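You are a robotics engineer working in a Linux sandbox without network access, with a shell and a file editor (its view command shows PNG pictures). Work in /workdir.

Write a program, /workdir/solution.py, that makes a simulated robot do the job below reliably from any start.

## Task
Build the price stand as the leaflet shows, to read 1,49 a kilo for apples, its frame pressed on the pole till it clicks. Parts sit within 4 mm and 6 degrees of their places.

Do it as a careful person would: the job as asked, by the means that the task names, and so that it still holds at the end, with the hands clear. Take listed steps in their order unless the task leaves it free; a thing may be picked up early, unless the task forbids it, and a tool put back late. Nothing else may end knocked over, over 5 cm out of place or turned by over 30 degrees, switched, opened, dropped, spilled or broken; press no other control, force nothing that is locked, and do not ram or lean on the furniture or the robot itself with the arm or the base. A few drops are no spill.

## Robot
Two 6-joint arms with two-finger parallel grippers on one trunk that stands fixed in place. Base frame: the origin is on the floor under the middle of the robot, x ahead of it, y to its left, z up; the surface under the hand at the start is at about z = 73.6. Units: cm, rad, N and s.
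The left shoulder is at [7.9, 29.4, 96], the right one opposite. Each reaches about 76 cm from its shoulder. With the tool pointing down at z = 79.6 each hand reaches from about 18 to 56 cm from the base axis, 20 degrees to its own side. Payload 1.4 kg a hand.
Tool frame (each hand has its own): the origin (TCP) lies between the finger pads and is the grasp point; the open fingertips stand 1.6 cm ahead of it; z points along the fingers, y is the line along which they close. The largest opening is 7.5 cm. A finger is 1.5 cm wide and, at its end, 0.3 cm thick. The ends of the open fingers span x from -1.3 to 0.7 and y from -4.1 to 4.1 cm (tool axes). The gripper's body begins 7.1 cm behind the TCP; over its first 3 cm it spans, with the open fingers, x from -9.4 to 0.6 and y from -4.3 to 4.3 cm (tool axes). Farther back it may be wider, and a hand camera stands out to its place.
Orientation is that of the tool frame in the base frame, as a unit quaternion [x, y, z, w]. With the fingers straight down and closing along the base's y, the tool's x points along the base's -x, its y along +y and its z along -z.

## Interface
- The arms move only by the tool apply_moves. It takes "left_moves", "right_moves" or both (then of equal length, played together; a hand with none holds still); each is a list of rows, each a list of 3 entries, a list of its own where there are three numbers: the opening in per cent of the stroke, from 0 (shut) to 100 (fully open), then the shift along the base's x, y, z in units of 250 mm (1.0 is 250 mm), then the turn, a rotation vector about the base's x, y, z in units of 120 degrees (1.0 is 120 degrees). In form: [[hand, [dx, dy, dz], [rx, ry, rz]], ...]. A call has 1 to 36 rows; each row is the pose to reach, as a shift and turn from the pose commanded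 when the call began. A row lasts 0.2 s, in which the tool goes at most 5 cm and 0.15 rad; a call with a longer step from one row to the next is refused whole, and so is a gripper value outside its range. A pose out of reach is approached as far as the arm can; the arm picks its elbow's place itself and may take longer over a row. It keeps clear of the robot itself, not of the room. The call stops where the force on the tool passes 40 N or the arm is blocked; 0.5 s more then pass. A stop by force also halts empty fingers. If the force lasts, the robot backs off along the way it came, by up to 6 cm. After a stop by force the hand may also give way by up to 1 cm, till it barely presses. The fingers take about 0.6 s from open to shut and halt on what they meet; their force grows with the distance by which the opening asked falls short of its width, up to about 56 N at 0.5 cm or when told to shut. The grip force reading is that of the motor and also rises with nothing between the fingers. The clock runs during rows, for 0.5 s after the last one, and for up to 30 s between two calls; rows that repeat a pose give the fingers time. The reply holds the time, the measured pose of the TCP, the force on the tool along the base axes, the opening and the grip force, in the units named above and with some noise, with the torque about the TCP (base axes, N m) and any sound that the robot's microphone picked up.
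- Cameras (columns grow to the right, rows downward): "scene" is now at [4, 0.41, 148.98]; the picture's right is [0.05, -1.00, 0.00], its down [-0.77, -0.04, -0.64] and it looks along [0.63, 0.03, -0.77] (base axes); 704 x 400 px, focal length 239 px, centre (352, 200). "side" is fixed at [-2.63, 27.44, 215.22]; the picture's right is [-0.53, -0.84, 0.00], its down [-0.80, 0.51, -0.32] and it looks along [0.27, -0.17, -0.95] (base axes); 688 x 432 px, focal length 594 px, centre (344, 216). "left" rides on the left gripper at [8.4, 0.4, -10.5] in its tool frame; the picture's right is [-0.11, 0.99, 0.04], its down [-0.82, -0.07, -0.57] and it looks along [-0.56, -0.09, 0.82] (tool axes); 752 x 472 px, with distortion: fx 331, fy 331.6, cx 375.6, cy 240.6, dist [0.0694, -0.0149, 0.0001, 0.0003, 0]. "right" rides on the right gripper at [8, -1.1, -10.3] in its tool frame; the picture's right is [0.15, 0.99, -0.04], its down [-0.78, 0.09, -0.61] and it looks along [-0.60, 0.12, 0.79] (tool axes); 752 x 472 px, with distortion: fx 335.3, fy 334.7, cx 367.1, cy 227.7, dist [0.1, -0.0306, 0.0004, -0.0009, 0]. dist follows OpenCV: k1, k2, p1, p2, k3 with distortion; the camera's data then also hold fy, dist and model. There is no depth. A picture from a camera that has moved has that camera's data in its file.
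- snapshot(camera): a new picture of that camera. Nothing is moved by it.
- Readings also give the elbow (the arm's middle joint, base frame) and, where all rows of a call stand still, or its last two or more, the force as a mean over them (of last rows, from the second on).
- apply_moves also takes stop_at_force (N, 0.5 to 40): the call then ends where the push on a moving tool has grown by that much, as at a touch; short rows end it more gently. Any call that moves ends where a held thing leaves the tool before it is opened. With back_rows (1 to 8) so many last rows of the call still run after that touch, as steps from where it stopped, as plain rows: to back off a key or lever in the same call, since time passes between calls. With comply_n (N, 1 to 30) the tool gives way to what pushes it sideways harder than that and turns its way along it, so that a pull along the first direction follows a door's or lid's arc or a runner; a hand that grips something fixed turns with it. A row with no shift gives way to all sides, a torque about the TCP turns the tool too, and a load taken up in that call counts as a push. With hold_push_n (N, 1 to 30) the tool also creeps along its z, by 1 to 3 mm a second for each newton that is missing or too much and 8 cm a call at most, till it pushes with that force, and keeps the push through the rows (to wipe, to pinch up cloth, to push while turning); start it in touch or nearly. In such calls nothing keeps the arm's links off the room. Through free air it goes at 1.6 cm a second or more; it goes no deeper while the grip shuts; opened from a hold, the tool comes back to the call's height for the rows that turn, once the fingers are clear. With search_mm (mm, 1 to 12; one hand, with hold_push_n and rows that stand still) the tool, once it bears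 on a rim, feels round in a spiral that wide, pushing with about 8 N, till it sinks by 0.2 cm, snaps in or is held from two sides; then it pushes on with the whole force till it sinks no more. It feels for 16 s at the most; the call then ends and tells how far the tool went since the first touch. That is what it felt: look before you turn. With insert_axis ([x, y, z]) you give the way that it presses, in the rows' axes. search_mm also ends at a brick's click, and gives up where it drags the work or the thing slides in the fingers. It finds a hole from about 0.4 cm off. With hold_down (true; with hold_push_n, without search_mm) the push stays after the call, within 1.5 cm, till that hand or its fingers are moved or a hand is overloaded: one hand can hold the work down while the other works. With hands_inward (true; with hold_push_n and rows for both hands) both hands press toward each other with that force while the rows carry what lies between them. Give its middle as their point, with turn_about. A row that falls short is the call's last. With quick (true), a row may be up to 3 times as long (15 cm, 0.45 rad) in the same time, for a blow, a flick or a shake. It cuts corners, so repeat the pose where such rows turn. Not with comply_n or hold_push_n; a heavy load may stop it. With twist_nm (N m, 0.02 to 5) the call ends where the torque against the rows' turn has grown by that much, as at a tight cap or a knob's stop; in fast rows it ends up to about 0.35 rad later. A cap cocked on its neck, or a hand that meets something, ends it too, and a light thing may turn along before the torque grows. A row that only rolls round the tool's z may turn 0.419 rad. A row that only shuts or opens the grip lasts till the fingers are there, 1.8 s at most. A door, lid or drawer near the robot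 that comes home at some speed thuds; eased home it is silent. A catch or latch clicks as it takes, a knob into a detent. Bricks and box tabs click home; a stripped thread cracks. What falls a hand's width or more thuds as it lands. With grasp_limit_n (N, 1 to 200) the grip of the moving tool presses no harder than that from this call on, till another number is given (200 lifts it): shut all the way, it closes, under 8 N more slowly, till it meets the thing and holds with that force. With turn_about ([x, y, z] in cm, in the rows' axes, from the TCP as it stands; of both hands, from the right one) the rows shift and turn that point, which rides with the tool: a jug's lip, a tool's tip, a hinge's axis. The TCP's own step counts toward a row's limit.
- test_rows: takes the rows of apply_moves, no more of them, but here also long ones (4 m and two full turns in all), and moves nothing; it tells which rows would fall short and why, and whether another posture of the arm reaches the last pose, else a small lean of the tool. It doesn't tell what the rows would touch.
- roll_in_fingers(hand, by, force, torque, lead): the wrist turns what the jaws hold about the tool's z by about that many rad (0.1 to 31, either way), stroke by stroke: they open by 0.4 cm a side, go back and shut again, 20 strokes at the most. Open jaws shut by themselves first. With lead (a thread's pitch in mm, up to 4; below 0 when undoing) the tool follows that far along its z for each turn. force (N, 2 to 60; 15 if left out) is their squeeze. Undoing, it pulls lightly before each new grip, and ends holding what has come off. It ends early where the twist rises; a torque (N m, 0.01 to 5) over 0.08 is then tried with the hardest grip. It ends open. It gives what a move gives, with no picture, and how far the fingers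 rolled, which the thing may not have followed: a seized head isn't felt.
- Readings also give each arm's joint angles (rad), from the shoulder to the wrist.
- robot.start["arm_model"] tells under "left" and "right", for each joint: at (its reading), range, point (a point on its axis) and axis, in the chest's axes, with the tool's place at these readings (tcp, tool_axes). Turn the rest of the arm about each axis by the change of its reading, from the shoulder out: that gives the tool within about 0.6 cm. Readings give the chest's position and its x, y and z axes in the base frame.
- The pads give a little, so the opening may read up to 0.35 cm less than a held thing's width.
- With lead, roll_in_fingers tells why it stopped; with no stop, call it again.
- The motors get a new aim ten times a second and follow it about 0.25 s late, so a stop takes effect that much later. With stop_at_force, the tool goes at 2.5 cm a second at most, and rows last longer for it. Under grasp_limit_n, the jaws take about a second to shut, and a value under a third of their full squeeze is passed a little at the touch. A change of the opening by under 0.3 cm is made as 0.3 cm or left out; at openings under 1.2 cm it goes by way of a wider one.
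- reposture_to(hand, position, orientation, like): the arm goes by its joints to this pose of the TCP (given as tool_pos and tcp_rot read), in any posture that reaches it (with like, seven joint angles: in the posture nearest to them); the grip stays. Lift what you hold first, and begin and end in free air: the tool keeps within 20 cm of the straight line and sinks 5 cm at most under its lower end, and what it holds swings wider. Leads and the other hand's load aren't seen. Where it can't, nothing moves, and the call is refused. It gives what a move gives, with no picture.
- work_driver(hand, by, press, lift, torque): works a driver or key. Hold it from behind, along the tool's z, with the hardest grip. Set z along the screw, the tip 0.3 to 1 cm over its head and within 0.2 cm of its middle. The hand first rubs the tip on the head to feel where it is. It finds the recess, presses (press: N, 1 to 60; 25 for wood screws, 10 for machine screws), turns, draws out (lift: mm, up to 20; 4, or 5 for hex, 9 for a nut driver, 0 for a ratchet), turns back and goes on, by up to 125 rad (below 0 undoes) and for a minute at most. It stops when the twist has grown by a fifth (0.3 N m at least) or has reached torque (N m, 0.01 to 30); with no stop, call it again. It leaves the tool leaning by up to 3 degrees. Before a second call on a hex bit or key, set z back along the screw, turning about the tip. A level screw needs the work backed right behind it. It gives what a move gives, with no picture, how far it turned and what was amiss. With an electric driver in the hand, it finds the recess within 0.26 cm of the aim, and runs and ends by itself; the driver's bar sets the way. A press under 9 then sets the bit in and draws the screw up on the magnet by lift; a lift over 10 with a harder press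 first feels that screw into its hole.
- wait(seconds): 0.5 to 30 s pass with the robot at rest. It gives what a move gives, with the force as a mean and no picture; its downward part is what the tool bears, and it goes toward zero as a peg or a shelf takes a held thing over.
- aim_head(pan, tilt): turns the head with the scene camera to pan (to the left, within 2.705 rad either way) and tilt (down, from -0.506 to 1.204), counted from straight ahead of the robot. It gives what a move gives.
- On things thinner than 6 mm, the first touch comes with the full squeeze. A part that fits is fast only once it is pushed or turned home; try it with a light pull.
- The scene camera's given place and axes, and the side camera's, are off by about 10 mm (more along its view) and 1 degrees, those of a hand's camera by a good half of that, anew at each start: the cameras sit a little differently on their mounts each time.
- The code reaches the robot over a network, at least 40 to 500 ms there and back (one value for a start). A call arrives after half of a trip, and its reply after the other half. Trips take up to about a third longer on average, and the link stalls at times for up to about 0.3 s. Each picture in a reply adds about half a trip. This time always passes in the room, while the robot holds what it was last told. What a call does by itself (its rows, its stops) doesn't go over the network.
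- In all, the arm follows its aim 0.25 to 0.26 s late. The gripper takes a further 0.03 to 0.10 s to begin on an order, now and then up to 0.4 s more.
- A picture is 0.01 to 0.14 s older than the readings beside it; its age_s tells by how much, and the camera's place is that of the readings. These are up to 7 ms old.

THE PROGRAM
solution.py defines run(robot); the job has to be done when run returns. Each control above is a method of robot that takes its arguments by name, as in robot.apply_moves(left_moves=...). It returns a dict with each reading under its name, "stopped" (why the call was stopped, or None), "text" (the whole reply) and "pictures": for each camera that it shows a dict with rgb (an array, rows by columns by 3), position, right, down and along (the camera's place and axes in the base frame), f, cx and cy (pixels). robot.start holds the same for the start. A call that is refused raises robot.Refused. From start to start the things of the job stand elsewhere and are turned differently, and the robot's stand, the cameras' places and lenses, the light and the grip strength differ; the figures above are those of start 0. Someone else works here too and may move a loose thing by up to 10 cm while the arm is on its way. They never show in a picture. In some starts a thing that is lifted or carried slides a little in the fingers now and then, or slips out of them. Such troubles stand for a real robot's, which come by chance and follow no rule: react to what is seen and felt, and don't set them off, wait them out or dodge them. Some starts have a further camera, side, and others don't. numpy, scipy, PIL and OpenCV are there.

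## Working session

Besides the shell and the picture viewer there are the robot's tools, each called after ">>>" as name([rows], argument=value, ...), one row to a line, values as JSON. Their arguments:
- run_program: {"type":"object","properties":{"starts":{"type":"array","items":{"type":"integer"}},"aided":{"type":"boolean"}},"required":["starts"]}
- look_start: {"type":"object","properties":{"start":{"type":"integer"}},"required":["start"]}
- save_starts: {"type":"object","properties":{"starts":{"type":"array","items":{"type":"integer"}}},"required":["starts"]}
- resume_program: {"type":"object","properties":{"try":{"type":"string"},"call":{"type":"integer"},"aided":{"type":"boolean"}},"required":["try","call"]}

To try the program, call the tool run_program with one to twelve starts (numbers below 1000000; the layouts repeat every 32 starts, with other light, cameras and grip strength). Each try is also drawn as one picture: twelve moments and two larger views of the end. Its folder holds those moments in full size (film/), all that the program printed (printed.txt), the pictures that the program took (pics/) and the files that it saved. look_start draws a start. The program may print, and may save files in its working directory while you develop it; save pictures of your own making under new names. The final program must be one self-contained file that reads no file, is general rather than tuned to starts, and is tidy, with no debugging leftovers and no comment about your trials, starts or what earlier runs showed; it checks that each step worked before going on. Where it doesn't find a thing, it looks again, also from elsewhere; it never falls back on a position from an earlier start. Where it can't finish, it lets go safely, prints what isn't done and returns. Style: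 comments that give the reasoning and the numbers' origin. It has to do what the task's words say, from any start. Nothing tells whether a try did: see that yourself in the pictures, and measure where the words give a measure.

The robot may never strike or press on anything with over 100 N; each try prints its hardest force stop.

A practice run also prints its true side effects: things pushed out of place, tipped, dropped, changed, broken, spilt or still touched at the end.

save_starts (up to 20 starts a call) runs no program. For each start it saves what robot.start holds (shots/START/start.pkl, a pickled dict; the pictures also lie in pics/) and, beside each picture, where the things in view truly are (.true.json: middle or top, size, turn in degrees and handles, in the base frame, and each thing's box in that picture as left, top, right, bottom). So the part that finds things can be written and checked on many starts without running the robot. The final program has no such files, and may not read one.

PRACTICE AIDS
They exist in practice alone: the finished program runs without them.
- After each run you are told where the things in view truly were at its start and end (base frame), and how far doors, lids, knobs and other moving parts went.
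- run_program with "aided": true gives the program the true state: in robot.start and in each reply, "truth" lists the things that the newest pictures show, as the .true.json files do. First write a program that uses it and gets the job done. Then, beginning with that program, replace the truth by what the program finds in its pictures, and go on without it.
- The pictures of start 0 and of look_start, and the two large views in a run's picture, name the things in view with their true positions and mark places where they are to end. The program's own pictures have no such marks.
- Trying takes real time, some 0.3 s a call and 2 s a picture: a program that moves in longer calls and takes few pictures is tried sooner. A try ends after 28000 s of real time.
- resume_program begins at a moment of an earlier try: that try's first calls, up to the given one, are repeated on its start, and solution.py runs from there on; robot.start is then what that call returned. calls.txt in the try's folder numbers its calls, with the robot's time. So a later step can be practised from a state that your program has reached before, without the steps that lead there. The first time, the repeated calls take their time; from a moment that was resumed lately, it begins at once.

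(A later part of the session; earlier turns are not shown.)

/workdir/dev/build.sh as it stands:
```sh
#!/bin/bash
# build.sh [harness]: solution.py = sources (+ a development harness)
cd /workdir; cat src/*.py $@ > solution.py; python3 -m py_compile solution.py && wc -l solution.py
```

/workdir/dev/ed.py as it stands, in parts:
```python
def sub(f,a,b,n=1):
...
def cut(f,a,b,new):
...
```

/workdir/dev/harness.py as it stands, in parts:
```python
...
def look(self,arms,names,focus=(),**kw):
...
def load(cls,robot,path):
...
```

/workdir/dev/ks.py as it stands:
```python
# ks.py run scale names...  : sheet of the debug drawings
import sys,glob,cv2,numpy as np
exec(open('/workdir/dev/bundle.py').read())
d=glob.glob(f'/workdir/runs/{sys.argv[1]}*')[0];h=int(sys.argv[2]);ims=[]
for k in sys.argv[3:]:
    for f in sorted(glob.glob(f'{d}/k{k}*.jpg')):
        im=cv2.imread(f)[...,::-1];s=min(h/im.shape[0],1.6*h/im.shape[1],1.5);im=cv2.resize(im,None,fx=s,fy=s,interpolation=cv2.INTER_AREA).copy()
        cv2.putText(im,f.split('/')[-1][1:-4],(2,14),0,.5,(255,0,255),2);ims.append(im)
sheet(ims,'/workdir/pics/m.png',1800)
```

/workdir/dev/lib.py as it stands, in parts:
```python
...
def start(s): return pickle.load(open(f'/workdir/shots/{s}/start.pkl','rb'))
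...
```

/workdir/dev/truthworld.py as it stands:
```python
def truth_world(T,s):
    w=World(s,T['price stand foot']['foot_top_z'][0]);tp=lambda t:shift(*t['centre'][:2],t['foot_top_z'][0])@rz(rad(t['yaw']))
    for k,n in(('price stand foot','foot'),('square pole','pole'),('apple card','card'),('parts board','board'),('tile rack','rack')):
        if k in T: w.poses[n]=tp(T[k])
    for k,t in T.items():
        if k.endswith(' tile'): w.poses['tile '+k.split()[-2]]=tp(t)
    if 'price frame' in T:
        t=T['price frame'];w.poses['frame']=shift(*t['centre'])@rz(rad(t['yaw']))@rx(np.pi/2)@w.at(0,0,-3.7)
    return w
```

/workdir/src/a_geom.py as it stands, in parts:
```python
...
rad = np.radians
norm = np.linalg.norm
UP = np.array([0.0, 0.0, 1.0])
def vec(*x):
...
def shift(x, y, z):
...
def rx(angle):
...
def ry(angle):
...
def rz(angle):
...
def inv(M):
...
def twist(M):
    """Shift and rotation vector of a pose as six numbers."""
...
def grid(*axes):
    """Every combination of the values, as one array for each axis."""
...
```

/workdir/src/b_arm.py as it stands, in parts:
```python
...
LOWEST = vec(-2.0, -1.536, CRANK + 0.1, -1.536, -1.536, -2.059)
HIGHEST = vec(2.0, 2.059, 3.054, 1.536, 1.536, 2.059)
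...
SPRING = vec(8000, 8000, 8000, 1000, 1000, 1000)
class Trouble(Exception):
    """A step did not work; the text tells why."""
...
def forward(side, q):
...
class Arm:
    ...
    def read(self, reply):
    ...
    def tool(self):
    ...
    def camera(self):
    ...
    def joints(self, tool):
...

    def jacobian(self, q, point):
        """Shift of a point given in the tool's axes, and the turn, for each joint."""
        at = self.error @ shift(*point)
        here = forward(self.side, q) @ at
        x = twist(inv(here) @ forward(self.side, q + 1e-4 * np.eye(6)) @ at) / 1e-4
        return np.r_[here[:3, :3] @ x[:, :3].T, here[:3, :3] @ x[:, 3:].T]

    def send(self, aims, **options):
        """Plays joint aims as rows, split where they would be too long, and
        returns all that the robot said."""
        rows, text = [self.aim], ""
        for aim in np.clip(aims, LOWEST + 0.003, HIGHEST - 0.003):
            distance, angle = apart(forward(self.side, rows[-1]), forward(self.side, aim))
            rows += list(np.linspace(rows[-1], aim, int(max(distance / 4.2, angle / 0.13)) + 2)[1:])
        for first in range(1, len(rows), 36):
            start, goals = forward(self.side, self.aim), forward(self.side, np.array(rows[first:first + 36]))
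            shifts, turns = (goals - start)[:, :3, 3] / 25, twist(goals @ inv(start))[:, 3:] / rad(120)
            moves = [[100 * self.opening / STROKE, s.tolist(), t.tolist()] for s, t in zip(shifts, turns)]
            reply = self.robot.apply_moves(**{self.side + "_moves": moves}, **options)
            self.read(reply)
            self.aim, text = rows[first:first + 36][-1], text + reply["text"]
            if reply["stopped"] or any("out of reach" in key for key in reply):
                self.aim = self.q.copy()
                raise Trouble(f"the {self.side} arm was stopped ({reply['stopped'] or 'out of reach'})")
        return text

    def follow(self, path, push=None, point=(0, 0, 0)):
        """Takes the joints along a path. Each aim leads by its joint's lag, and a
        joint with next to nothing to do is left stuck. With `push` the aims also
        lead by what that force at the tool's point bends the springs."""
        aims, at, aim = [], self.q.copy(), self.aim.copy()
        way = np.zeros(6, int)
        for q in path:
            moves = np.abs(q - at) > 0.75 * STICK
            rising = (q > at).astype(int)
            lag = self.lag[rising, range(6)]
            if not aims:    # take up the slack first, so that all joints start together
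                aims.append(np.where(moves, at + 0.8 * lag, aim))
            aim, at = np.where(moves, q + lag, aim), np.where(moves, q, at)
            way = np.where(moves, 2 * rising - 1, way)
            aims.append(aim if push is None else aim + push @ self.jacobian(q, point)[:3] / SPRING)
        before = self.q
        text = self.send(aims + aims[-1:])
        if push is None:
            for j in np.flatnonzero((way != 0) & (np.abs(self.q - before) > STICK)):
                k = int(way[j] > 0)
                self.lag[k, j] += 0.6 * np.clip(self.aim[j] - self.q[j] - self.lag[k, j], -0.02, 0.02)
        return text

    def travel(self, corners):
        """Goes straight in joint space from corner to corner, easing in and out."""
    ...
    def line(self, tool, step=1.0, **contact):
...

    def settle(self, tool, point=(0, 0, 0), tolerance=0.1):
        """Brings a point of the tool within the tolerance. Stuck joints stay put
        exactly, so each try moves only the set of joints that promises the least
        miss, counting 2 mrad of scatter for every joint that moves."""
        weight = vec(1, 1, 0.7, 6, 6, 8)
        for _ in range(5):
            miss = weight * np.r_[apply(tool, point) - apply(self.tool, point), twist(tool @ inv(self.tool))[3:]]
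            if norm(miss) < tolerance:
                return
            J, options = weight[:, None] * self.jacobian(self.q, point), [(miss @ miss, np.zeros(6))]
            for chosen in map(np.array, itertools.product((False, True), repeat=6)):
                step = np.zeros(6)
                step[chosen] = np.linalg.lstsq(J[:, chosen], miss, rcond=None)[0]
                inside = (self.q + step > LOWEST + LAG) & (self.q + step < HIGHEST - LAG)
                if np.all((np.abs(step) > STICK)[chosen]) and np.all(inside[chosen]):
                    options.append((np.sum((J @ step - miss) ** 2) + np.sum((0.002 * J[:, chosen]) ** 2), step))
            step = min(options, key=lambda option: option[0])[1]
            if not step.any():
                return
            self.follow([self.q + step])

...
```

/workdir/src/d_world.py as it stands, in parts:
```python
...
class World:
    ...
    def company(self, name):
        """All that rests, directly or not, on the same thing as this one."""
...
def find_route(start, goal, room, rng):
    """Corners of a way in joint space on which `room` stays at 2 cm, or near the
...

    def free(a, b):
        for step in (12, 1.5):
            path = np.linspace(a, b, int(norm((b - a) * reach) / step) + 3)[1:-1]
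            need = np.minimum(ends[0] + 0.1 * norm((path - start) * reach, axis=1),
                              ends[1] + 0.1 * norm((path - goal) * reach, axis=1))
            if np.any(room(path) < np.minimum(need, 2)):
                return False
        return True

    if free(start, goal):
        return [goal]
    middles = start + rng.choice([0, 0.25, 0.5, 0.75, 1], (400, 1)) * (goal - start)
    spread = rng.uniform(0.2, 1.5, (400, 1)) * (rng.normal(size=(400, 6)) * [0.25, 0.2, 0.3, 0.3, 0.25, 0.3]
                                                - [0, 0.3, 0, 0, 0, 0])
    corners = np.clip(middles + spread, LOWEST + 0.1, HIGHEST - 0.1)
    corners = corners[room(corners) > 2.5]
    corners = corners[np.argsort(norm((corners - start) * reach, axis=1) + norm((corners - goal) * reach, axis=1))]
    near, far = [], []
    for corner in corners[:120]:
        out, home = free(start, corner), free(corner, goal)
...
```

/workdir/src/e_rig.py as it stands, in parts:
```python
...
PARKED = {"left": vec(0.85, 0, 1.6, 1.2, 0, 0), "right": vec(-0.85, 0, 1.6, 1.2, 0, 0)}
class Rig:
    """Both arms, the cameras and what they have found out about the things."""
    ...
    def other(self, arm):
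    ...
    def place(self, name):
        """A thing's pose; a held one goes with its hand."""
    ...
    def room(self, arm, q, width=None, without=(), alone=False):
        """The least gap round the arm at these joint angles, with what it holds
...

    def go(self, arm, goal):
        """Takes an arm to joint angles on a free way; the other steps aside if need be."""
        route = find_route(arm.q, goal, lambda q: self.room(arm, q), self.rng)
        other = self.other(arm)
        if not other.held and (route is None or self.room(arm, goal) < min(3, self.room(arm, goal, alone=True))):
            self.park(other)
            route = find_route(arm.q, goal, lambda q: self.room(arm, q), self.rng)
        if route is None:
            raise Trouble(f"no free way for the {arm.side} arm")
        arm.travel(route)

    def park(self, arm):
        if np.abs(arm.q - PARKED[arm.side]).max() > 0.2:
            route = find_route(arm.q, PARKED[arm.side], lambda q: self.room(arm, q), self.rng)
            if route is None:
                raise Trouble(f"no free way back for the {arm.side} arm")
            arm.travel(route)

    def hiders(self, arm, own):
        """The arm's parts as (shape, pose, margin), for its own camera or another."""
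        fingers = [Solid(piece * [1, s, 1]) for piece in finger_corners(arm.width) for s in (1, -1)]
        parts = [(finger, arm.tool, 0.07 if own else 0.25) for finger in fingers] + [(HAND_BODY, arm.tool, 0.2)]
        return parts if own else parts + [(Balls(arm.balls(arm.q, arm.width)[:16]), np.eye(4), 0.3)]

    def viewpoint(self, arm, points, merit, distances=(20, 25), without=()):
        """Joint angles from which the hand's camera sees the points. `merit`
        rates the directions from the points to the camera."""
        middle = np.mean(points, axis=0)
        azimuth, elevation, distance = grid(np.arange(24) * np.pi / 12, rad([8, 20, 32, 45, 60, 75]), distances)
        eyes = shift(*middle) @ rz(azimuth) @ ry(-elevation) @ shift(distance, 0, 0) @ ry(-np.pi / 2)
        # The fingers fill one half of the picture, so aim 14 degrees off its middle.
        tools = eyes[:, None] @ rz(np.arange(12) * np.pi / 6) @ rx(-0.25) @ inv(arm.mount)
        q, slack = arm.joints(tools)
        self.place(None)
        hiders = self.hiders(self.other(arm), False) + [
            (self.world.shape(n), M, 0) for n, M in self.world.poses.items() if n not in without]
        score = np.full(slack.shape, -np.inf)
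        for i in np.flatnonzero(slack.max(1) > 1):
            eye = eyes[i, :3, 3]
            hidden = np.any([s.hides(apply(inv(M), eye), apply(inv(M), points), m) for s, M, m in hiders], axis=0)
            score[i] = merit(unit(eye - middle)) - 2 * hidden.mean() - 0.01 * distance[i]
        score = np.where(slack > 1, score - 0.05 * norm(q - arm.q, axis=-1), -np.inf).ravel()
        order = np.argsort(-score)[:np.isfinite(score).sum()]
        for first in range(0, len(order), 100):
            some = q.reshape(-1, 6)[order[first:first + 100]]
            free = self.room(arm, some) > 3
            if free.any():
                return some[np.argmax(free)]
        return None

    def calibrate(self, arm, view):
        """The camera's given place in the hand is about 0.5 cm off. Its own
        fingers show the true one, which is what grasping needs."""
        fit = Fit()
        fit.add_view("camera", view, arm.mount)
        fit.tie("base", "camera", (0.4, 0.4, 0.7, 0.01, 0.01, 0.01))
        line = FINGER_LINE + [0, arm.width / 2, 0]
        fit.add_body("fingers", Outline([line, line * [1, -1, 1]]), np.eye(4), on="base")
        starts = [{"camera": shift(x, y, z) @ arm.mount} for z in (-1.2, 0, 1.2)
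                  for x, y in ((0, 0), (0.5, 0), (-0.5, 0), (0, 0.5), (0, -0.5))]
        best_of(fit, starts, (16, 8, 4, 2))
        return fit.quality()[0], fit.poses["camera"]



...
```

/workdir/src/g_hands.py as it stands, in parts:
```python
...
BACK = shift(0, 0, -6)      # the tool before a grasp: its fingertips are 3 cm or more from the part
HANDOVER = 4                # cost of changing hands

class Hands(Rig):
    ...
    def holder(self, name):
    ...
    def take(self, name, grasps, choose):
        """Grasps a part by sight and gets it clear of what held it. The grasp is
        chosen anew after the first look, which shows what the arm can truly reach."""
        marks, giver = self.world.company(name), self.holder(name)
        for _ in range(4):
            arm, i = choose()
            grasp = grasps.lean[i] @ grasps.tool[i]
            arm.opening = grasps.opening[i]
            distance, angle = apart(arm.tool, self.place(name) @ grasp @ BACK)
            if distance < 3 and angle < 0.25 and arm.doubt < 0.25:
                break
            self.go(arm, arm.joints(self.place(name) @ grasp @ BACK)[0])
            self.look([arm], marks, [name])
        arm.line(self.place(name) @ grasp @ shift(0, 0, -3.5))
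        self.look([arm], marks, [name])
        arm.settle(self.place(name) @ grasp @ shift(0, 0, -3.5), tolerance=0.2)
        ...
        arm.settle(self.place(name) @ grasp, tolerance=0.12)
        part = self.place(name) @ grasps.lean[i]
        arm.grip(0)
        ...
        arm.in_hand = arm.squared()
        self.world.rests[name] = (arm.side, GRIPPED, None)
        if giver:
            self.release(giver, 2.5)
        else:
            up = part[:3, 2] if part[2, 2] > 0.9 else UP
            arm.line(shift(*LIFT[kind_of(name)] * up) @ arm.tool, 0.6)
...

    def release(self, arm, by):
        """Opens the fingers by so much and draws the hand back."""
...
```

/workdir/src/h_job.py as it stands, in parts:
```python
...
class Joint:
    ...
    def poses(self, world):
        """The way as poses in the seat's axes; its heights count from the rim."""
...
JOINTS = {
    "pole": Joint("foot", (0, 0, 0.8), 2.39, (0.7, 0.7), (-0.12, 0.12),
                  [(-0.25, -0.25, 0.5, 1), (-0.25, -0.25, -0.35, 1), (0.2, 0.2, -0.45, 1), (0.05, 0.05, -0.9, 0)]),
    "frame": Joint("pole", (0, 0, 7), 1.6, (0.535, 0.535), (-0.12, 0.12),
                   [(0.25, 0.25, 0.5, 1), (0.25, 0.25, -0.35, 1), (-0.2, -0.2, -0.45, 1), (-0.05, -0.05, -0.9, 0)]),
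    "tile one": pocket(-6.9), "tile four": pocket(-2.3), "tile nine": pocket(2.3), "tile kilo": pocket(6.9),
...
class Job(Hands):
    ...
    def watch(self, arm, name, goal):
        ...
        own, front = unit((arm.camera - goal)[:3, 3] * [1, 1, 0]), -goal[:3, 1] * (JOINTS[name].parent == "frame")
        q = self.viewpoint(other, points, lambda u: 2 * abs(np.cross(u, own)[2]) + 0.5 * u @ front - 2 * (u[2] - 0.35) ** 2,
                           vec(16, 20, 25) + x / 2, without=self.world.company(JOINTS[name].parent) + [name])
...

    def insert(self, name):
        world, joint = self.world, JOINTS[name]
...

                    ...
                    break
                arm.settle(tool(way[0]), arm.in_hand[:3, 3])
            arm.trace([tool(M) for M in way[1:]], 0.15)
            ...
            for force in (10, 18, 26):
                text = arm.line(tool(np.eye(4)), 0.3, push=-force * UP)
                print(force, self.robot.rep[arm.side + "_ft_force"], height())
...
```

>>> run_program(starts=[0], aided=true)

```text
start 0: the program crashed; ended at 143 s after 80 calls; force stops 0; side effects: price frame is still touched; picture: runs/016_start0/film.png
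truly, at the start (base frame, cm): price stand foot middle [42.3, 10.0, 75.1], turned -28.0 degrees; square pole middle [40.8, 26.0, 78.7], turned -90.0 degrees; figure one tile middle [43.0, -27.5, 77.4], turned -76.0 degrees; figure four tile middle [50.2, -25.8, 77.4], turned -76.0 degrees; figure nine tile middle [39.7, -14.1, 77.4], turned -76.0 degrees; kilo tile middle [48.1, -11.6, 77.4], turned -85.0 degrees; apple card middle [44.3, 40.0, 80.6], turned -87.0 degrees; price frame middle [35.9, 45.5, 75.6], turned -48.0 degrees; parts board middle [40.2, 36.9, 75.2], turned -87.0 degrees; leaflet middle [66.5, 15.3, 86.9], turned -84.0 degrees; figure seven tile middle [41.3, -20.8, 77.4], turned -76.0 degrees; tile rack middle [45.0, -19.9, 74.9], turned -76.0 degrees; figure six tile middle [48.6, -19.0, 77.4], turned -76.0 degrees
truly, at the end (base frame, cm): price stand foot middle [32.4, -0.7, 75.1], turned -134.0 degrees; square pole middle [32.4, -0.7, 78.5], turned -134.0 degrees; figure one tile middle [43.0, -27.5, 77.4], turned -76.0 degrees; figure four tile middle [50.2, -25.8, 77.4], turned -76.0 degrees; figure nine tile middle [39.7, -14.1, 77.4], turned -76.0 degrees; kilo tile middle [48.1, -11.6, 77.4], turned -85.0 degrees; apple card middle [44.3, 40.0, 80.6], turned -87.0 degrees; price frame middle [34.1, -0.3, 89.8], turned -43.0 degrees; figure seven tile middle [41.3, -20.8, 77.4], turned -76.0 degrees; figure six tile middle [48.6, -19.0, 77.4], turned -76.0 degrees; tile rack middle [45.0, -19.9, 74.9], turned -76.0 degrees; leaflet middle [66.5, 15.3, 86.9], turned -84.0 degrees; parts board middle [40.2, 36.9, 75.2], turned -87.0 degrees
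:0.74 dl[-0.01 -0.02 -0.13  0.3   0.35  0.22] d_pole[-0.09 -0.05  0.14 -0.34  0.82 -0.23]
height over rim -0.9927459659056059
 look[43] l doubt[0.29] 1.2s foot:0.88 pole:0.75 dl[-0.    0.   -0.08 -0.21 -0.22  0.02] d_pole[-0.02  0.06  0.09  0.54  0.04 -0.03]
height -0.06850398240156608
 look[46] l doubt[0.41] 1.1s foot:0.93 pole:0.82 dl[-0.02  0.03  0.09  0.05  0.11  0.04] d_pole[-0.05 -0.06 -0.08  0.02  0.43  0.56]
height -0.08636781922444925
===== frame
 look[48] l doubt[1.0] 1.4s frame:0.76 dl[ 0.31  0.17 -0.2  -0.02 -0.33 -0.6 ] d_frame[ 0.14 -0.09  0.08  0.78 -0.03 -0.93]
 look[50] l doubt[0.33] 1.0s frame:0.79 dl[ 0.05  0.01 -0.   -0.03  0.04 -0.09] d_frame[ 0.19 -0.01  0.03 -0.22 -0.37 -0.09]
 look[54] l doubt[0.34] 1.3s frame:0.78 dl[-0.01 -0.01 -0.01 -0.02  0.03  0.02] d_frame[-0.02 -0.04 -0.03 -0.15  0.07  0.62]
 look[59] l doubt[0.32] 1.3s frame:0.82 dl[ 0. -0. -0. -0. -0. -0.] d_frame[-0.16  0.01 -0.05 -0.04  0.6  -0.46]
 look[61] l doubt[1.0] 1.9s frame:0.79 dl[-0.  0. -0. -0. -0.  0.] d_frame[ 0.03 -0.02  0.01 -0.03 -0.15 -0.2 ]
 look[63] r doubt[1.0] 2.0s frame:0.53 dr[ 0.12 -0.24  0.32  1.32 -0.8  -0.69] d_frame[ 0.15  0.26  0.27  0.84  0.19 -1.42]
 look[65] r doubt[0.42] 1.8s frame:0.46 dr[ 0.01 -0.01 -0.03  0.07  0.16 -0.  ] d_frame[ 0.09  0.13 -0.11  0.33 -0.78  0.1 ]
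 look[68] r doubt[0.39] 1.7s frame:0.57 dr[ 0.08  0.02 -0.03  0.01 -0.09 -0.  ] d_frame[ 0.51 -0.16 -0.38  0.13  1.15 -0.09]
 look[77] r doubt[0.27] 1.0s frame:0.68 dr[ 0.  0. -0. -0.  0. -0.] d_frame[-0.42  0.03  0.24  0.18 -1.69 -0.64]
 look[80] r doubt[1.0] 1.6s foot:0.95 pole:0.83 frame:0.69 dr[-0.05  0.82  0.03 -2.77  0.44 -0.9 ] d_frame[-0.13  0.98  0.02  2.14  1.37  0.28] d_pole[ 0.36 -0.02  0.09  0.12  0.27 -0.64]
Traceback (most recent call last):
  File "solution.py", line 1438, in run
    for n in JOINTS: print('=====',n);g.insert(n)
                                      ~~~~~~~~^^^
  File "solution.py", line 1339, in insert
    eyes = self.watch(arm, name, world.poses[joint.parent] @ seat @ shift(0, 0, joint.depth * world.scale))
  File "solution.py", line 1319, in watch
    self.go(other, q)
    ~~~~~~~^^^^^^^^^^
  File "solution.py", line 955, in go
    raise Trouble(f"no free way for the {arm.side} arm")
sol.Trouble: no free way for the left arm
```

```bash
cd /workdir && grep -n "look\[3\|look\[4[0-3]" runs/016_start0/printed.txt | cut -c1-230; python3 dev/ks.py 016 400 054 059 061 063 068 077 080
```

```text
13: look[33] l doubt[0.36] 1.1s pole:0.81 board:0.76 card:0.80 dl[-0.01  0.01  0.07  0.13  0.07  0.05] d_pole[ 0.02 -0.01  0.   -0.23  0.7  -0.1 ]
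14: look[35] l doubt[1.0] 1.4s foot:0.95 pole:0.81 dl[-0.06  0.07  0.39 -0.41  0.03 -0.33] d_pole[ 0.06  0.12 -0.38  0.45 -0.07  0.35] d_foot[-0.01 -0.01  0.    0.02  0.01 -0.16]
15: look[36] l doubt[0.2] 2.1s foot:0.95 pole:0.80 dl[ 0.   -0.    0.   -0.03 -0.   -0.  ] d_pole[ 0.   -0.   -0.    0.01  0.02  0.01] d_foot[ 0.01  0.01 -0.   -0.    0.    0.01]
17: look[38] l doubt[0.33] 1.1s foot:0.93 pole:0.75 dl[ 0.02 -0.02 -0.03  0.19 -0.02 -0.  ] d_pole[-0.02 -0.09  0.05 -0.56 -0.15  0.01] d_foot[ 0.08  0.08 -0.    0.01  0.   -0.14]
18: look[41] l doubt[0.49] 1.1s foot:0.91 pole:0.74 dl[-0.01 -0.02 -0.13  0.3   0.35  0.22] d_pole[-0.09 -0.05  0.14 -0.34  0.82 -0.23]
20: look[43] l doubt[0.29] 1.2s foot:0.88 pole:0.75 dl[-0.    0.   -0.08 -0.21 -0.22  0.02] d_pole[-0.02  0.06  0.09  0.54  0.04 -0.03]
```

View /workdir/pics/m.png

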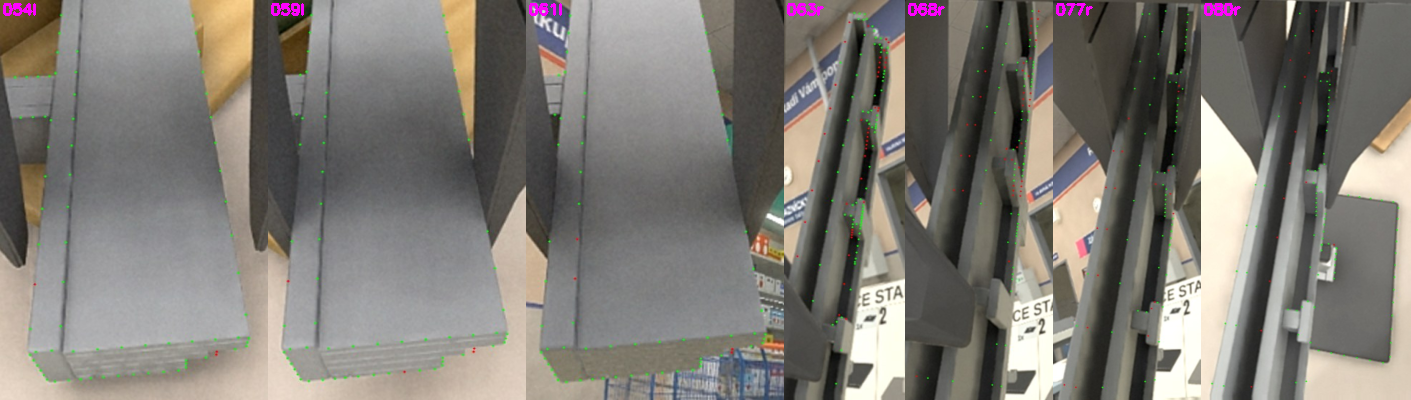

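View /workdir/runs/016_start0/film.png

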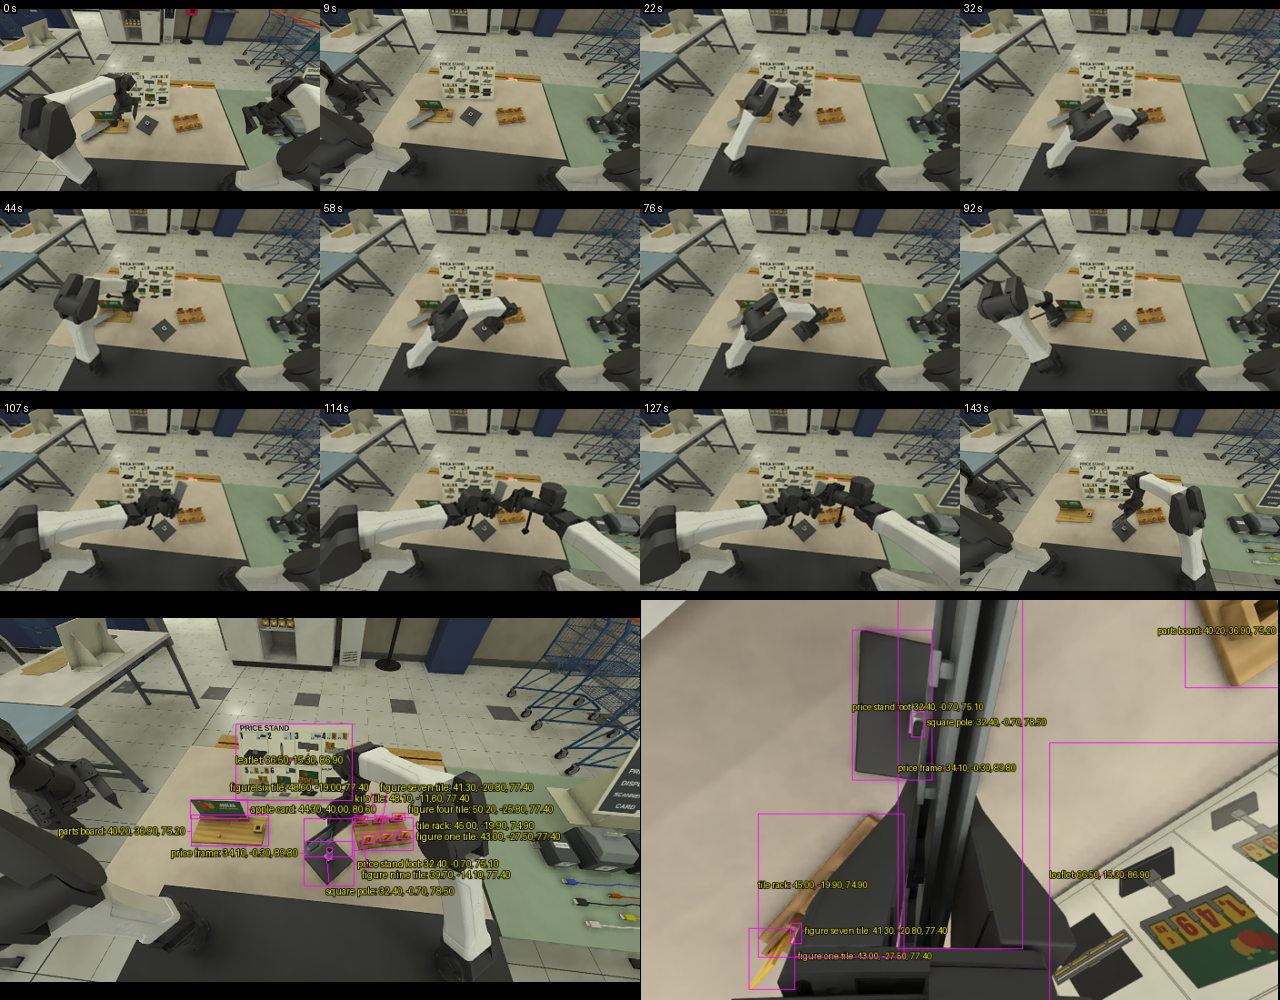

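```bash
cd /workdir && cat > dev/replay.py <<'EOF'
# offline replay of recorded looks
import glob,json,pickle,sys,time,os
for _f in sorted(glob.glob('/workdir/src/*.py')): exec(compile(open(_f).read(),_f,'exec'))
exec(open('/workdir/dev/harness.py').read());Rig.look=_look
def looks(run):
    d=glob.glob(f'/workdir/runs/{run}*')[0];out={};fh=open(d+'/looks.pkl','rb')
    files=sorted((f for f in glob.glob(d+'/pics/*.png') if not f.split('/')[-1].startswith('000_')),key=lambda f:int(f.split('/')[-1].split('_')[0]))
    calls=[int(l.split()[0]) for l in open(d+'/calls.txt') if 'snapshot' in l];pic=dict(zip(calls[::-1],files[::-1]))
    while True:
        try: r=pickle.load(fh)
        except EOFError: break
        out[r[0]+len(r[2])]=(*r,pic)
    return out
class Player:
    Refused=Exception;start={}
    def __init__(s,n,pic): s.n=n;s.pic=pic
    def snapshot(s,camera):
        s.n+=1;f=s.pic[s.n];assert camera in f.split('/')[-1],(camera,f);p=json.load(open(f[:-3]+'json'));p['rgb']=cv2.imread(f)[...,::-1]
        return dict(pictures={camera:p})
def state(rec):
    n,b,sides,names,focus,kw,pic=rec;g=load(Job,Player(n,pic),b)
    return g,[getattr(g,s) for s in sides],names,focus
def again(rec):
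    g,arms,names,focus=state(rec)
    try: g.look(arms,names,focus,**rec[5])
    except Trouble as e: print('TROUBLE',e)
    return g
EOF
cat > /tmp/t.py <<'EOF'
exec(open('/workdir/dev/replay.py').read())
L=looks('016');print(list(L))
for n,name in((35,'pole'),(80,'frame')):
    g=again(L[n]);arm=g.holder(name);o=g.other(arm);w=g.world
    print(name,arm.side,arm.q,o.q,arm.tool[:3,3],g.room(o,o.q))
    def vp(arm,points,merit,distances,without):
        middle=np.mean(points,0)
        azimuth, elevation, distance = grid(np.arange(24) * np.pi / 12, rad([8, 20, 32, 45, 60, 75]), distances)
        eyes = shift(*middle) @ rz(azimuth) @ ry(-elevation) @ shift(distance, 0, 0) @ ry(-np.pi / 2)
        tools = eyes[:, None] @ rz(np.arange(12) * np.pi / 6) @ rx(-0.25) @ inv(arm.mount)
        q,sl=arm.joints(tools);ok=sl>1;r=np.full(sl.shape,-9.);r[ok]=g.room(arm,q[ok])
        r=r.max(1).reshape(24,6,len(distances))
        for k,d in enumerate(distances):
            print(d)
            for e in range(5): print(' '.join('  .' if x==-9 else f'{x:3.0f}' for x in r[:,e,k]))
    print(' '.join(f'{a:3d}' for a in range(0,360,15)))
    vp(o,[w.poses['foot'][:3,3]+[0,0,4 if name=='pole' else 9]],None,(17,22,28,35),None)
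EOF
python3 /tmp/t.py
```

```text
[6, 8, 10, 15, 17, 21, 23, 25, 28, 33, 35, 36, 38, 41, 43, 46, 48, 50, 54, 59, 61, 63, 65, 68, 77, 80]
pole left [-0.99  0.81  1.22  1.29 -0.08  1.38] [-0.85 -0.    1.6   1.2  -0.01  0.  ] [32.79 -0.86 85.35] 6.999898491586151
  0  15  30  45  60  75  90 105 120 135 150 165 180 195 210 225 240 255 270 285 300 315 330 345
17
  .   .   .   .   .   .   .   .   .  -6   .  -3  -3  -2  -2   1  -2  -1  -1   0  -1  -2   .   .
  .   .   .   .   .   .   .   .  -6  -6  -3  -3  -2  -2  -0   0  -0  -1  -0  -2  -3  -4   .   .
  .   .   .   .   .   .   .   .   .  -6  -6  -5  -2  -0  -0   1  -1  -1  -0  -3  -4  -5  -6   .
  .   .   .   .   .   .   .  -4  -5  -5  -6  -6  -2  -1   0   0  -1  -1  -0  -2  -4  -3  -1  -6
 -8  -2   .  -6  -4  -2  -2  -3  -3  -5  -5  -1  -3  -2  -3  -4  -4  -4  -2  -1  -1  -1  -1   0
22
  .   .   .   .   .   .   .   .   .   .   .  -3  -3  -3  -3  -1   2   1  -0   0  -0   .   .   .
  .   .   .   .   .   .   .   .   .   .  -6  -3  -3  -3  -3  -1   2   0  -0   1  -0  -0   .   .
  .   .   .   .   .   .   .   .  -5  -6  -5  -3  -3  -3  -2   1   3   0   1  -0  -1  -2  -3   .
  .   .   .   .   .   .   .  -3  -5  -5  -5  -5  -4  -2  -1   2   2   1   1  -2  -1  -2  -0   .
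  .   .   .   .   .   .  -4  -3  -3  -3  -4  -4  -3  -3  -1  -2  -2  -3  -4  -3  -1   1   1   1
28
  .   .   .   .   .   .   .   .   .   .  -8   .  -3  -3  -3  -5   0   4   4   1   .   .   .   .
  .   .   .   .   .   .   .   .   .   .   .  -3  -3  -3  -3  -3   1   3   1   1  -1   .   .   .
  .   .   .   .   .   .   .   .   .   .  -7  -4   0   0   0   1   3   2   2   1   1  -2   .   .
  .   .   .   .   .   .   .   .   .  -4  -5  -2  -3  -2  -1   1   2   3   2   3   0   3   .   .
  .   .   .   .   .   .   .  -7  -6  -1  -2  -2  -2  -1  -1  -1  -1  -2  -3  -3  -0   1  -1  -3
35
  .   .   .   .   .   .   .   .   .   .   .   .   .  -5  -3  -4  -3   5   6   2   .   .   .   .
  .   .   .   .   .   .   .   .   .   .   .   .  -5  -2  -2  -2  -2   6   4   4   .   .   .   .
  .   .   .   .   .   .   .   .   .   .  -7  -3  -3   1   2   2   5   6   4   4   4   .   .   .
  .   .   .   .   .   .   .   .   .   .  -6  -6  -0   2   2   1   3   5   6   4  -3   .   .   .
  .   .   .   .   .   .   .   .   .  -2  -4  -4  -4  -2  -2   2   0  -0   1   0  -2   .   .   .
frame right [ 0.57  0.72  1.22  1.37 -0.29  1.33] [ 0.85  0.    1.59  1.2  -0.   -0.  ] [34.83 -0.45 90.73] 6.999901683320587
  0  15  30  45  60  75  90 105 120 135 150 165 180 195 210 225 240 255 270 285 300 315 330 345
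17
  .   .   .   .  -0  -0   2   2   1   0  -1  -3  -3  -3   .   .   .   .   .   .   .   .   .   .
  .   .   .   0  -1  -0   1   2   2   0  -0  -2  -2  -2  -0   .   .   .   .   .   .   .   .   .
  .   .   1   0   0   1   2   2   2   1   0   0   0  -1  -1  -1   .   .   .   .   .   .   .   .
  .   .   0   3   3   3   3   2   2   2   1   2  -1  -3  -2  -4   .   .   .   .   .   .   .   .
  .  -2  -0   2   3   3   2   1   1   1   2  -0  -0  -2  -4  -4  -3  -6  -1   .   .   .   .  -4
22
  .   .   .   .   3   3   3   3   2  -2  -3  -3  -3  -3  -6   .   .   .   .   .   .   .   .   .
  .   .   .   .   2   2   3   3   3  -1  -2  -2  -2  -2  -2   .   .   .   .   .   .   .   .   .
  .   .   .   3   2   1   3   3   4   1   1   1   1   0   1   .   .   .   .   .   .   .   .   .
  .   .   2   3   4   4   4   4   3   2   1   0  -1  -2  -3  -3   .   .   .   .   .   .   .   .
  .  -0   2   2   3   4   3   3   2   2   2  -0  -1  -3  -3  -2  -1   .   .   .   .   .   .   .
28
  .   .   .   .   .   4   6   5   0  -3  -3  -3  -3   .   .   .   .   .   .   .   .   .   .   .
  .   .   .   .   1   6   5   5   2   0   0   0  -0   0   .   .   .   .   .   .   .   .   .   .
  .   .   .   .   3   4   4   5   5   3   3   3   2   3  -1   .   .   .   .   .   .   .   .   .
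  .   .   .   5   3   2   5   6   4   2   3   2   4   2  -1   .   .   .   .   .   .   .   .   .
  .   .   3   4   4   4   5   4   3   3   2   1  -0  -1  -1  -0   .   .   .   .   .   .   .   .
35
  .   .   .   .   .   .   7   5  -3  -3  -3  -3   .   .   .   .   .   .   .   .   .   .   .   .
  .   .   .   .   .   6   7   7   3   0   3   0  -5   .   .   .   .   .   .   .   .   .   .   .
  .   .   .   .   4   7   7   7   6   4   5  -0  -3   0   .   .   .   .   .   .   .   .   .   .
  .   .   .   .   .   7   7   7   7   6   6   2   1   1   .   .   .   .   .   .   .   .   .   .
  .   .   .   .   7   7   7   7   6   5   4   3   3   2   .   .   .   .   .   .   .   .   .   .
```

```bash
cd /workdir && python3 - <<'EOF'
exec(open('/workdir/dev/ed.py').read())
cut('d_world.py','    middles = start + rng.choice',None,'''    middles = start + rng.choice([0, 0, 0.25, 0.5, 0.75, 1, 1], (1000, 1)) * (goal - start)
    spread = rng.uniform(0.2, 1.6, (1000, 1)) * (rng.normal(size=(1000, 6)) * [0.25, 0.2, 0.3, 0.3, 0.25, 0.3]
                                                 - [0, 0.3, 0, 0, 0, 0])
    corners = np.clip(middles + spread, LOWEST + 0.1, HIGHEST - 0.1)
    corners = corners[room(corners) > 2.5]
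    trees = [[start]], [[goal]]
    for corner in sorted(corners, key=lambda q: length(start, q) + length(q, goal))[::2]:
        ways = []
        for tree in trees:
            nearest = sorted(tree[1:], key=lambda way: length(way[-1], corner) + 10 * len(way))[:1]
            ways += [way + [corner] for way in itertools.islice(
                (way for way in tree[:1] + nearest if free(way[-1], corner)), 1)]
            tree += [way for way in ways[-1:] if way[0] is tree[0][0]]
        if len(ways) == 2:
            return ways[0][1:] + ways[1][-2::-1]
    return None
''')
sub('d_world.py','''    def free(a, b):
        for step in (12, 1.5):
            path = np.linspace(a, b, int(norm((b - a) * reach) / step) + 3)[1:-1]
            need = np.minimum(ends[0] + 0.1 * norm((path - start) * reach, axis=1),
                              ends[1] + 0.1 * norm((path - goal) * reach, axis=1))
''','''    def length(a, b):
        return norm((b - a) * reach, axis=-1)

    def free(a, b):
        for step in (12, 1.5):
            path = np.linspace(a, b, int(length(a, b) / step) + 3)[1:-1]
            need = np.minimum(ends[0] + 0.1 * length(start, path), ends[1] + 0.1 * length(path, goal))
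''')
cut('d_world.py','''        ways = []
        for tree in trees:''','    return None','''        ways = []
        for tree in trees:
            nearest = sorted(tree[1:], key=lambda way: length(way[-1], corner) + 10 * len(way))[:1]
            way = next((way + [corner] for way in tree[:1] + nearest if free(way[-1], corner)), None)
            if way:
                tree.append(way)
                ways.append(way)
        if len(ways) == 2:
            return ways[0][1:] + ways[1][-2::-1]
''')
cut('e_rig.py','    def go(self, arm, goal):','    def hiders','''    def go(self, arm, goal):
        """Takes an arm to joint angles on a free way; the other steps aside if need be."""
        route = find_route(arm.q, goal, lambda q: self.room(arm, q), self.rng)
        other = self.other(arm)
        tight = self.room(arm, goal) < min(3, self.room(arm, goal, alone=True))
        if (route is None or tight) and not other.held and not self.parked(other):
            self.park(other)
            return self.go(arm, goal)
        if route is None:
            raise Trouble(f"no free way for the {arm.side} arm")
        arm.travel(route)

    def parked(self, arm):
        return np.abs(arm.q - PARKED[arm.side]).max() < 0.2

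    def park(self, arm):
        if not self.parked(arm):
            route = find_route(arm.q, PARKED[arm.side], lambda q: self.room(arm, q), self.rng)
            if route is None:
                raise Trouble(f"no free way back for the {arm.side} arm")
            arm.travel(route)

''')
sub('e_rig.py','''    def viewpoint(self, arm, points, merit, distances=(20, 25), without=()):
        """Joint angles from which the hand's camera sees the points. `merit`
        rates the directions from the points to the camera."""
''','''    def face(self, arm, points, merit, distances, without=()):
        """Takes the hand's camera to where it sees the points, if it can. `merit`
        rates the directions from the points to the camera."""
''')
cut('e_rig.py','        order = np.argsort(-score)[:np.isfinite(score).sum()]','    def calibrate','''        q = q.reshape(-1, 6)[np.argsort(-score)[:np.isfinite(score).sum()]]
        for goal in q[self.room(arm, q) > 3][:12:2] if len(q) else ():
            route = find_route(arm.q, goal, lambda q: self.room(arm, q), self.rng)
            if route:
                arm.travel(route)
                return True
        return False

''')
cut('h_job.py','        q = self.viewpoint','    def insert','''        there = self.face(other, points, lambda u: 2 * abs(np.cross(u, own)[2]) + 0.3 * u @ front - 2 * (u[2] - 0.35) ** 2,
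                          (22, 26, 30, 35), without=self.world.company(JOINTS[name].parent) + [name])
        return [arm, other] if there else [arm]

''')
cut('b_arm.py','    def settle','                step = np.zeros(6)','''    def settle(self, tool, tolerance, at=np.eye(4)):
        """Brings the tool within a tolerance: three lengths and three angles, of
        the pose `at` that rides on it. Stuck joints stay put exactly, so each try
        moves only the set of joints that promises the least miss, counting 2 mrad
        of scatter for every joint that moves."""
        for _ in range(5):
            back = inv(self.tool @ at)
            miss = twist(back @ tool @ at) / tolerance
            if norm(miss) < 1:
                return
            J = (twist(back @ forward(self.side, self.q + 1e-4 * np.eye(6)) @ self.error @ at) / tolerance).T / 1e-4
            options = [(miss @ miss, np.zeros(6))]
            for chosen in map(np.array, itertools.product((False, True), repeat=6)):
''')
cut('b_arm.py','    def jacobian','    def send','')
sub('b_arm.py','''    def follow(self, path, push=None, point=(0, 0, 0)):''','''    def follow(self, path, push=0):''')
sub('b_arm.py','''lead by what that force at the tool's point bends the springs.''','''lead by what that downward force at the tool bends the springs.''')
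sub('b_arm.py','''            aims.append(aim if push is None else aim + push @ self.jacobian(q, point)[:3] / SPRING)''','''            levers = (forward(self.side, q + 1e-4 * np.eye(6)) - forward(self.side, q))[:, 2, 3] / 1e-4
            aims.append(aim - push * levers / SPRING)''')
sub('b_arm.py','if push is None:','if not push:')
sub('h_job.py','push=-force * UP','push=force')
sub('h_job.py','arm.settle(tool(way[0]), arm.in_hand[:3, 3])','arm.settle(tool(way[0]), vec(0.1, 0.1, 0.25, 0.02, 0.02, 0.012), arm.in_hand)')
cut('g_hands.py','''            self.look([arm], marks, [name])
        arm.line(self.place(name) @ grasp @ shift(0, 0, -3.5))''','        part = self.place','''            eyes = [arm, giver] if giver else [arm]
            self.look(eyes, marks, [name])
        arm.line(self.place(name) @ grasp @ shift(0, 0, -3.5))
        self.look(eyes, marks, [name])
        arm.settle(self.place(name) @ grasp @ shift(0, 0, -3.5), 2 * SNUG)
        arm.line(self.place(name) @ grasp, 0.7)
        self.look(eyes, marks, [name])
        arm.settle(self.place(name) @ grasp, SNUG)
''')
sub('g_hands.py','''            eyes = [arm, giver] if giver else [arm]
''','')
sub('g_hands.py','''            grasp = grasps.lean[i] @ grasps.tool[i]
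''','''            grasp, eyes = grasps.lean[i] @ grasps.tool[i], [arm, giver] if giver else [arm]
''')
sub('g_hands.py','HANDOVER = 4 ','''# How well the open hand has to sit: along the pads it matters little.
SNUG = vec(0.3, 0.1, 0.2, 0.02, 0.04, 0.02)
HANDOVER = 4 ''')
sub('g_hands.py','''        if giver:
            self.release(giver, 2.5)
''','''        if giver:
            self.release(giver, 2.5)
            marks = [name]
''')
EOF
dev/build.sh dev/harness.py dev/x_1.py
```

```text
1440 solution.py
```

>>> run_program(starts=[0], aided=true)

```text
start 0: the program crashed; ended at 146 s after 89 calls; force stops 0; side effects: price frame is still touched; picture: runs/017_start0/film.png
truly, at the start (base frame, cm): price stand foot middle [42.3, 10.0, 75.1], turned -28.0 degrees; square pole middle [40.8, 26.0, 78.7], turned -90.0 degrees; figure one tile middle [43.0, -27.5, 77.4], turned -76.0 degrees; figure four tile middle [50.2, -25.8, 77.4], turned -76.0 degrees; figure nine tile middle [39.7, -14.1, 77.4], turned -76.0 degrees; kilo tile middle [48.1, -11.6, 77.4], turned -85.0 degrees; apple card middle [44.3, 40.0, 80.6], turned -87.0 degrees; price frame middle [35.9, 45.5, 75.6], turned -48.0 degrees; parts board middle [40.2, 36.9, 75.2], turned -87.0 degrees; leaflet middle [66.5, 15.3, 86.9], turned -84.0 degrees; figure seven tile middle [41.3, -20.8, 77.4], turned -76.0 degrees; tile rack middle [45.0, -19.9, 74.9], turned -76.0 degrees; figure six tile middle [48.6, -19.0, 77.4], turned -76.0 degrees
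truly, at the end (base frame, cm): price stand foot middle [32.2, -0.7, 75.1], turned -134.0 degrees; square pole middle [32.2, -0.7, 78.5], turned -134.0 degrees; figure one tile middle [43.0, -27.5, 77.4], turned -76.0 degrees; figure four tile middle [50.2, -25.8, 77.4], turned -76.0 degrees; figure nine tile middle [39.7, -14.1, 77.4], turned -76.0 degrees; kilo tile middle [48.1, -11.6, 77.4], turned -85.0 degrees; apple card middle [44.3, 40.0, 80.6], turned -87.0 degrees; price frame middle [40.8, 7.0, 96.6], turned -31.0 degrees; leaflet middle [66.5, 15.3, 86.9], turned -84.0 degrees; figure six tile middle [48.6, -19.0, 77.4], turned -76.0 degrees; figure seven tile middle [41.3, -20.8, 77.4], turned -76.0 degrees; tile rack middle [45.0, -19.9, 74.9], turned -76.0 degrees; parts board middle [40.2, 36.9, 75.2], turned -87.0 degrees
 -0.03] d_pole[-0.03  0.01  0.11  0.05  0.02 -0.01]
height -0.09040192854551776
 look[64] l+r doubt[0.39, 0.2] 2.4s foot:0.89/0.87 pole:0.76/0.66 dl[-0.05  0.06  0.11 -0.04  0.13 -0.02] dr[-0.01 -0.    0.01  0.01 -0.01  0.02] d_pole[-0.02 -0.01  0.13  0.15  0.17  0.19]
height 0.12915392951285298
===== frame
 look[66] l doubt[1.0] 1.4s frame:0.80 dl[ 0.35  0.18 -0.23 -0.08 -0.32 -0.77] d_frame[ 0.16 -0.1   0.08  0.77 -0.16 -0.93]
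 look[68] l doubt[0.34] 1.0s frame:0.79 dl[ 0.05  0.01  0.   -0.02  0.04 -0.1 ] d_frame[ 0.18  0.01  0.05 -0.16 -0.37 -0.18]
 look[70] l doubt[0.34] 1.1s frame:0.73 dl[ 0.01  0.   -0.01  0.02  0.02 -0.01] d_frame[ 0.04 -0.03  0.01  0.35  0.07  0.35]
 look[73] l doubt[0.32] 0.9s frame:0.84 dl[ 0. -0. -0. -0. -0. -0.] d_frame[ 0.02  0.05  0.03  0.12 -0.44 -0.2 ]
 look[75] l doubt[1.0] 1.6s frame:0.77 dl[-0.  0. -0. -0. -0.  0.] d_frame[-0.    0.01 -0.    0.06 -0.01 -0.3 ]
 look[78] r+l doubt[1.0, 1.0] 2.7s frame:0.51/0.79 dr[ 0.28 -0.11  0.19 -0.06 -0.16  0.75] dl[-0.32 -0.09 -0.11  0.   -1.01 -0.5 ] d_frame[0.3  0.2  0.04 0.03 0.53 1.1 ]
 look[81] r+l doubt[0.32, 1.0] 2.7s frame:0.51/0.79 dr[-0.01  0.03  0.01  0.11 -0.05  0.1 ] dl[ 0.05 -0.11  0.25 -1.57 -0.17 -0.31] d_frame[-0.08 -0.1   0.06  1.64  0.29  0.11]
 look[85] r+l doubt[0.38, 1.0] 2.9s frame:0.52/0.80 dr[ 0.01 -0.03 -0.    0.13 -0.06  0.01] dl[-0.06  0.04 -0.18 -0.86 -0.04 -0.48] d_frame[ 0.01  0.25 -0.1   0.82  0.51 -0.04]
Traceback (most recent call last):
  File "solution.py", line 1439, in run
    for n in JOINTS: print('=====',n);g.insert(n)
                                      ~~~~~~~~^^^
  File "solution.py", line 1328, in insert
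    arm = self.fetch(name, world.poses[joint.parent] @ seats)
  File "solution.py", line 1209, in fetch
    arm = self.take(name, grasps, choose)
  File "solution.py", line 1240, in take
    self.release(giver, 2.5)
    ~~~~~~~~~~~~^^^^^^^^^^^^
  File "solution.py", line 1251, in release
    arm.grip(arm.width + by)
    ~~~~~~~~^^^^^^^^^^^^^^^^
  File "solution.py", line 339, in grip
    self.send([self.aim] * 2)
    ~~~~~~~~~^^^^^^^^^^^^^^^^
  File "solution.py", line 267, in send
    raise Trouble(f"the {self.side} arm was stopped ({reply['stopped'] or 'out of reach'})")
sol.Trouble: the left arm was stopped (out of reach)
```

```bash
cd /workdir && tail -6 runs/017_start0/calls.txt; cat > dev/x_2.py <<'EOF'
def run(robot):
    print(robot.start['text'])
    r=robot.apply_moves(left_moves=[[100,[0,0,0],[0,0,0]]]*2);print(r['text'])
    r=robot.apply_moves(left_moves=[[100,[0,0,0],[0,0,0]]]*2);print(r['text'][-600:])
    for c in('left','right','scene'): robot.snapshot(camera=c)
EOF
dev/build.sh dev/harness.py dev/x_2.py
```

```text
84 139.5 s snapshot
85 139.7 s snapshot
86 141.4 s apply_moves
87 142.7 s apply_moves
88 143.9 s apply_moves
89 145.7 s apply_moves
1438 solution.py
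```

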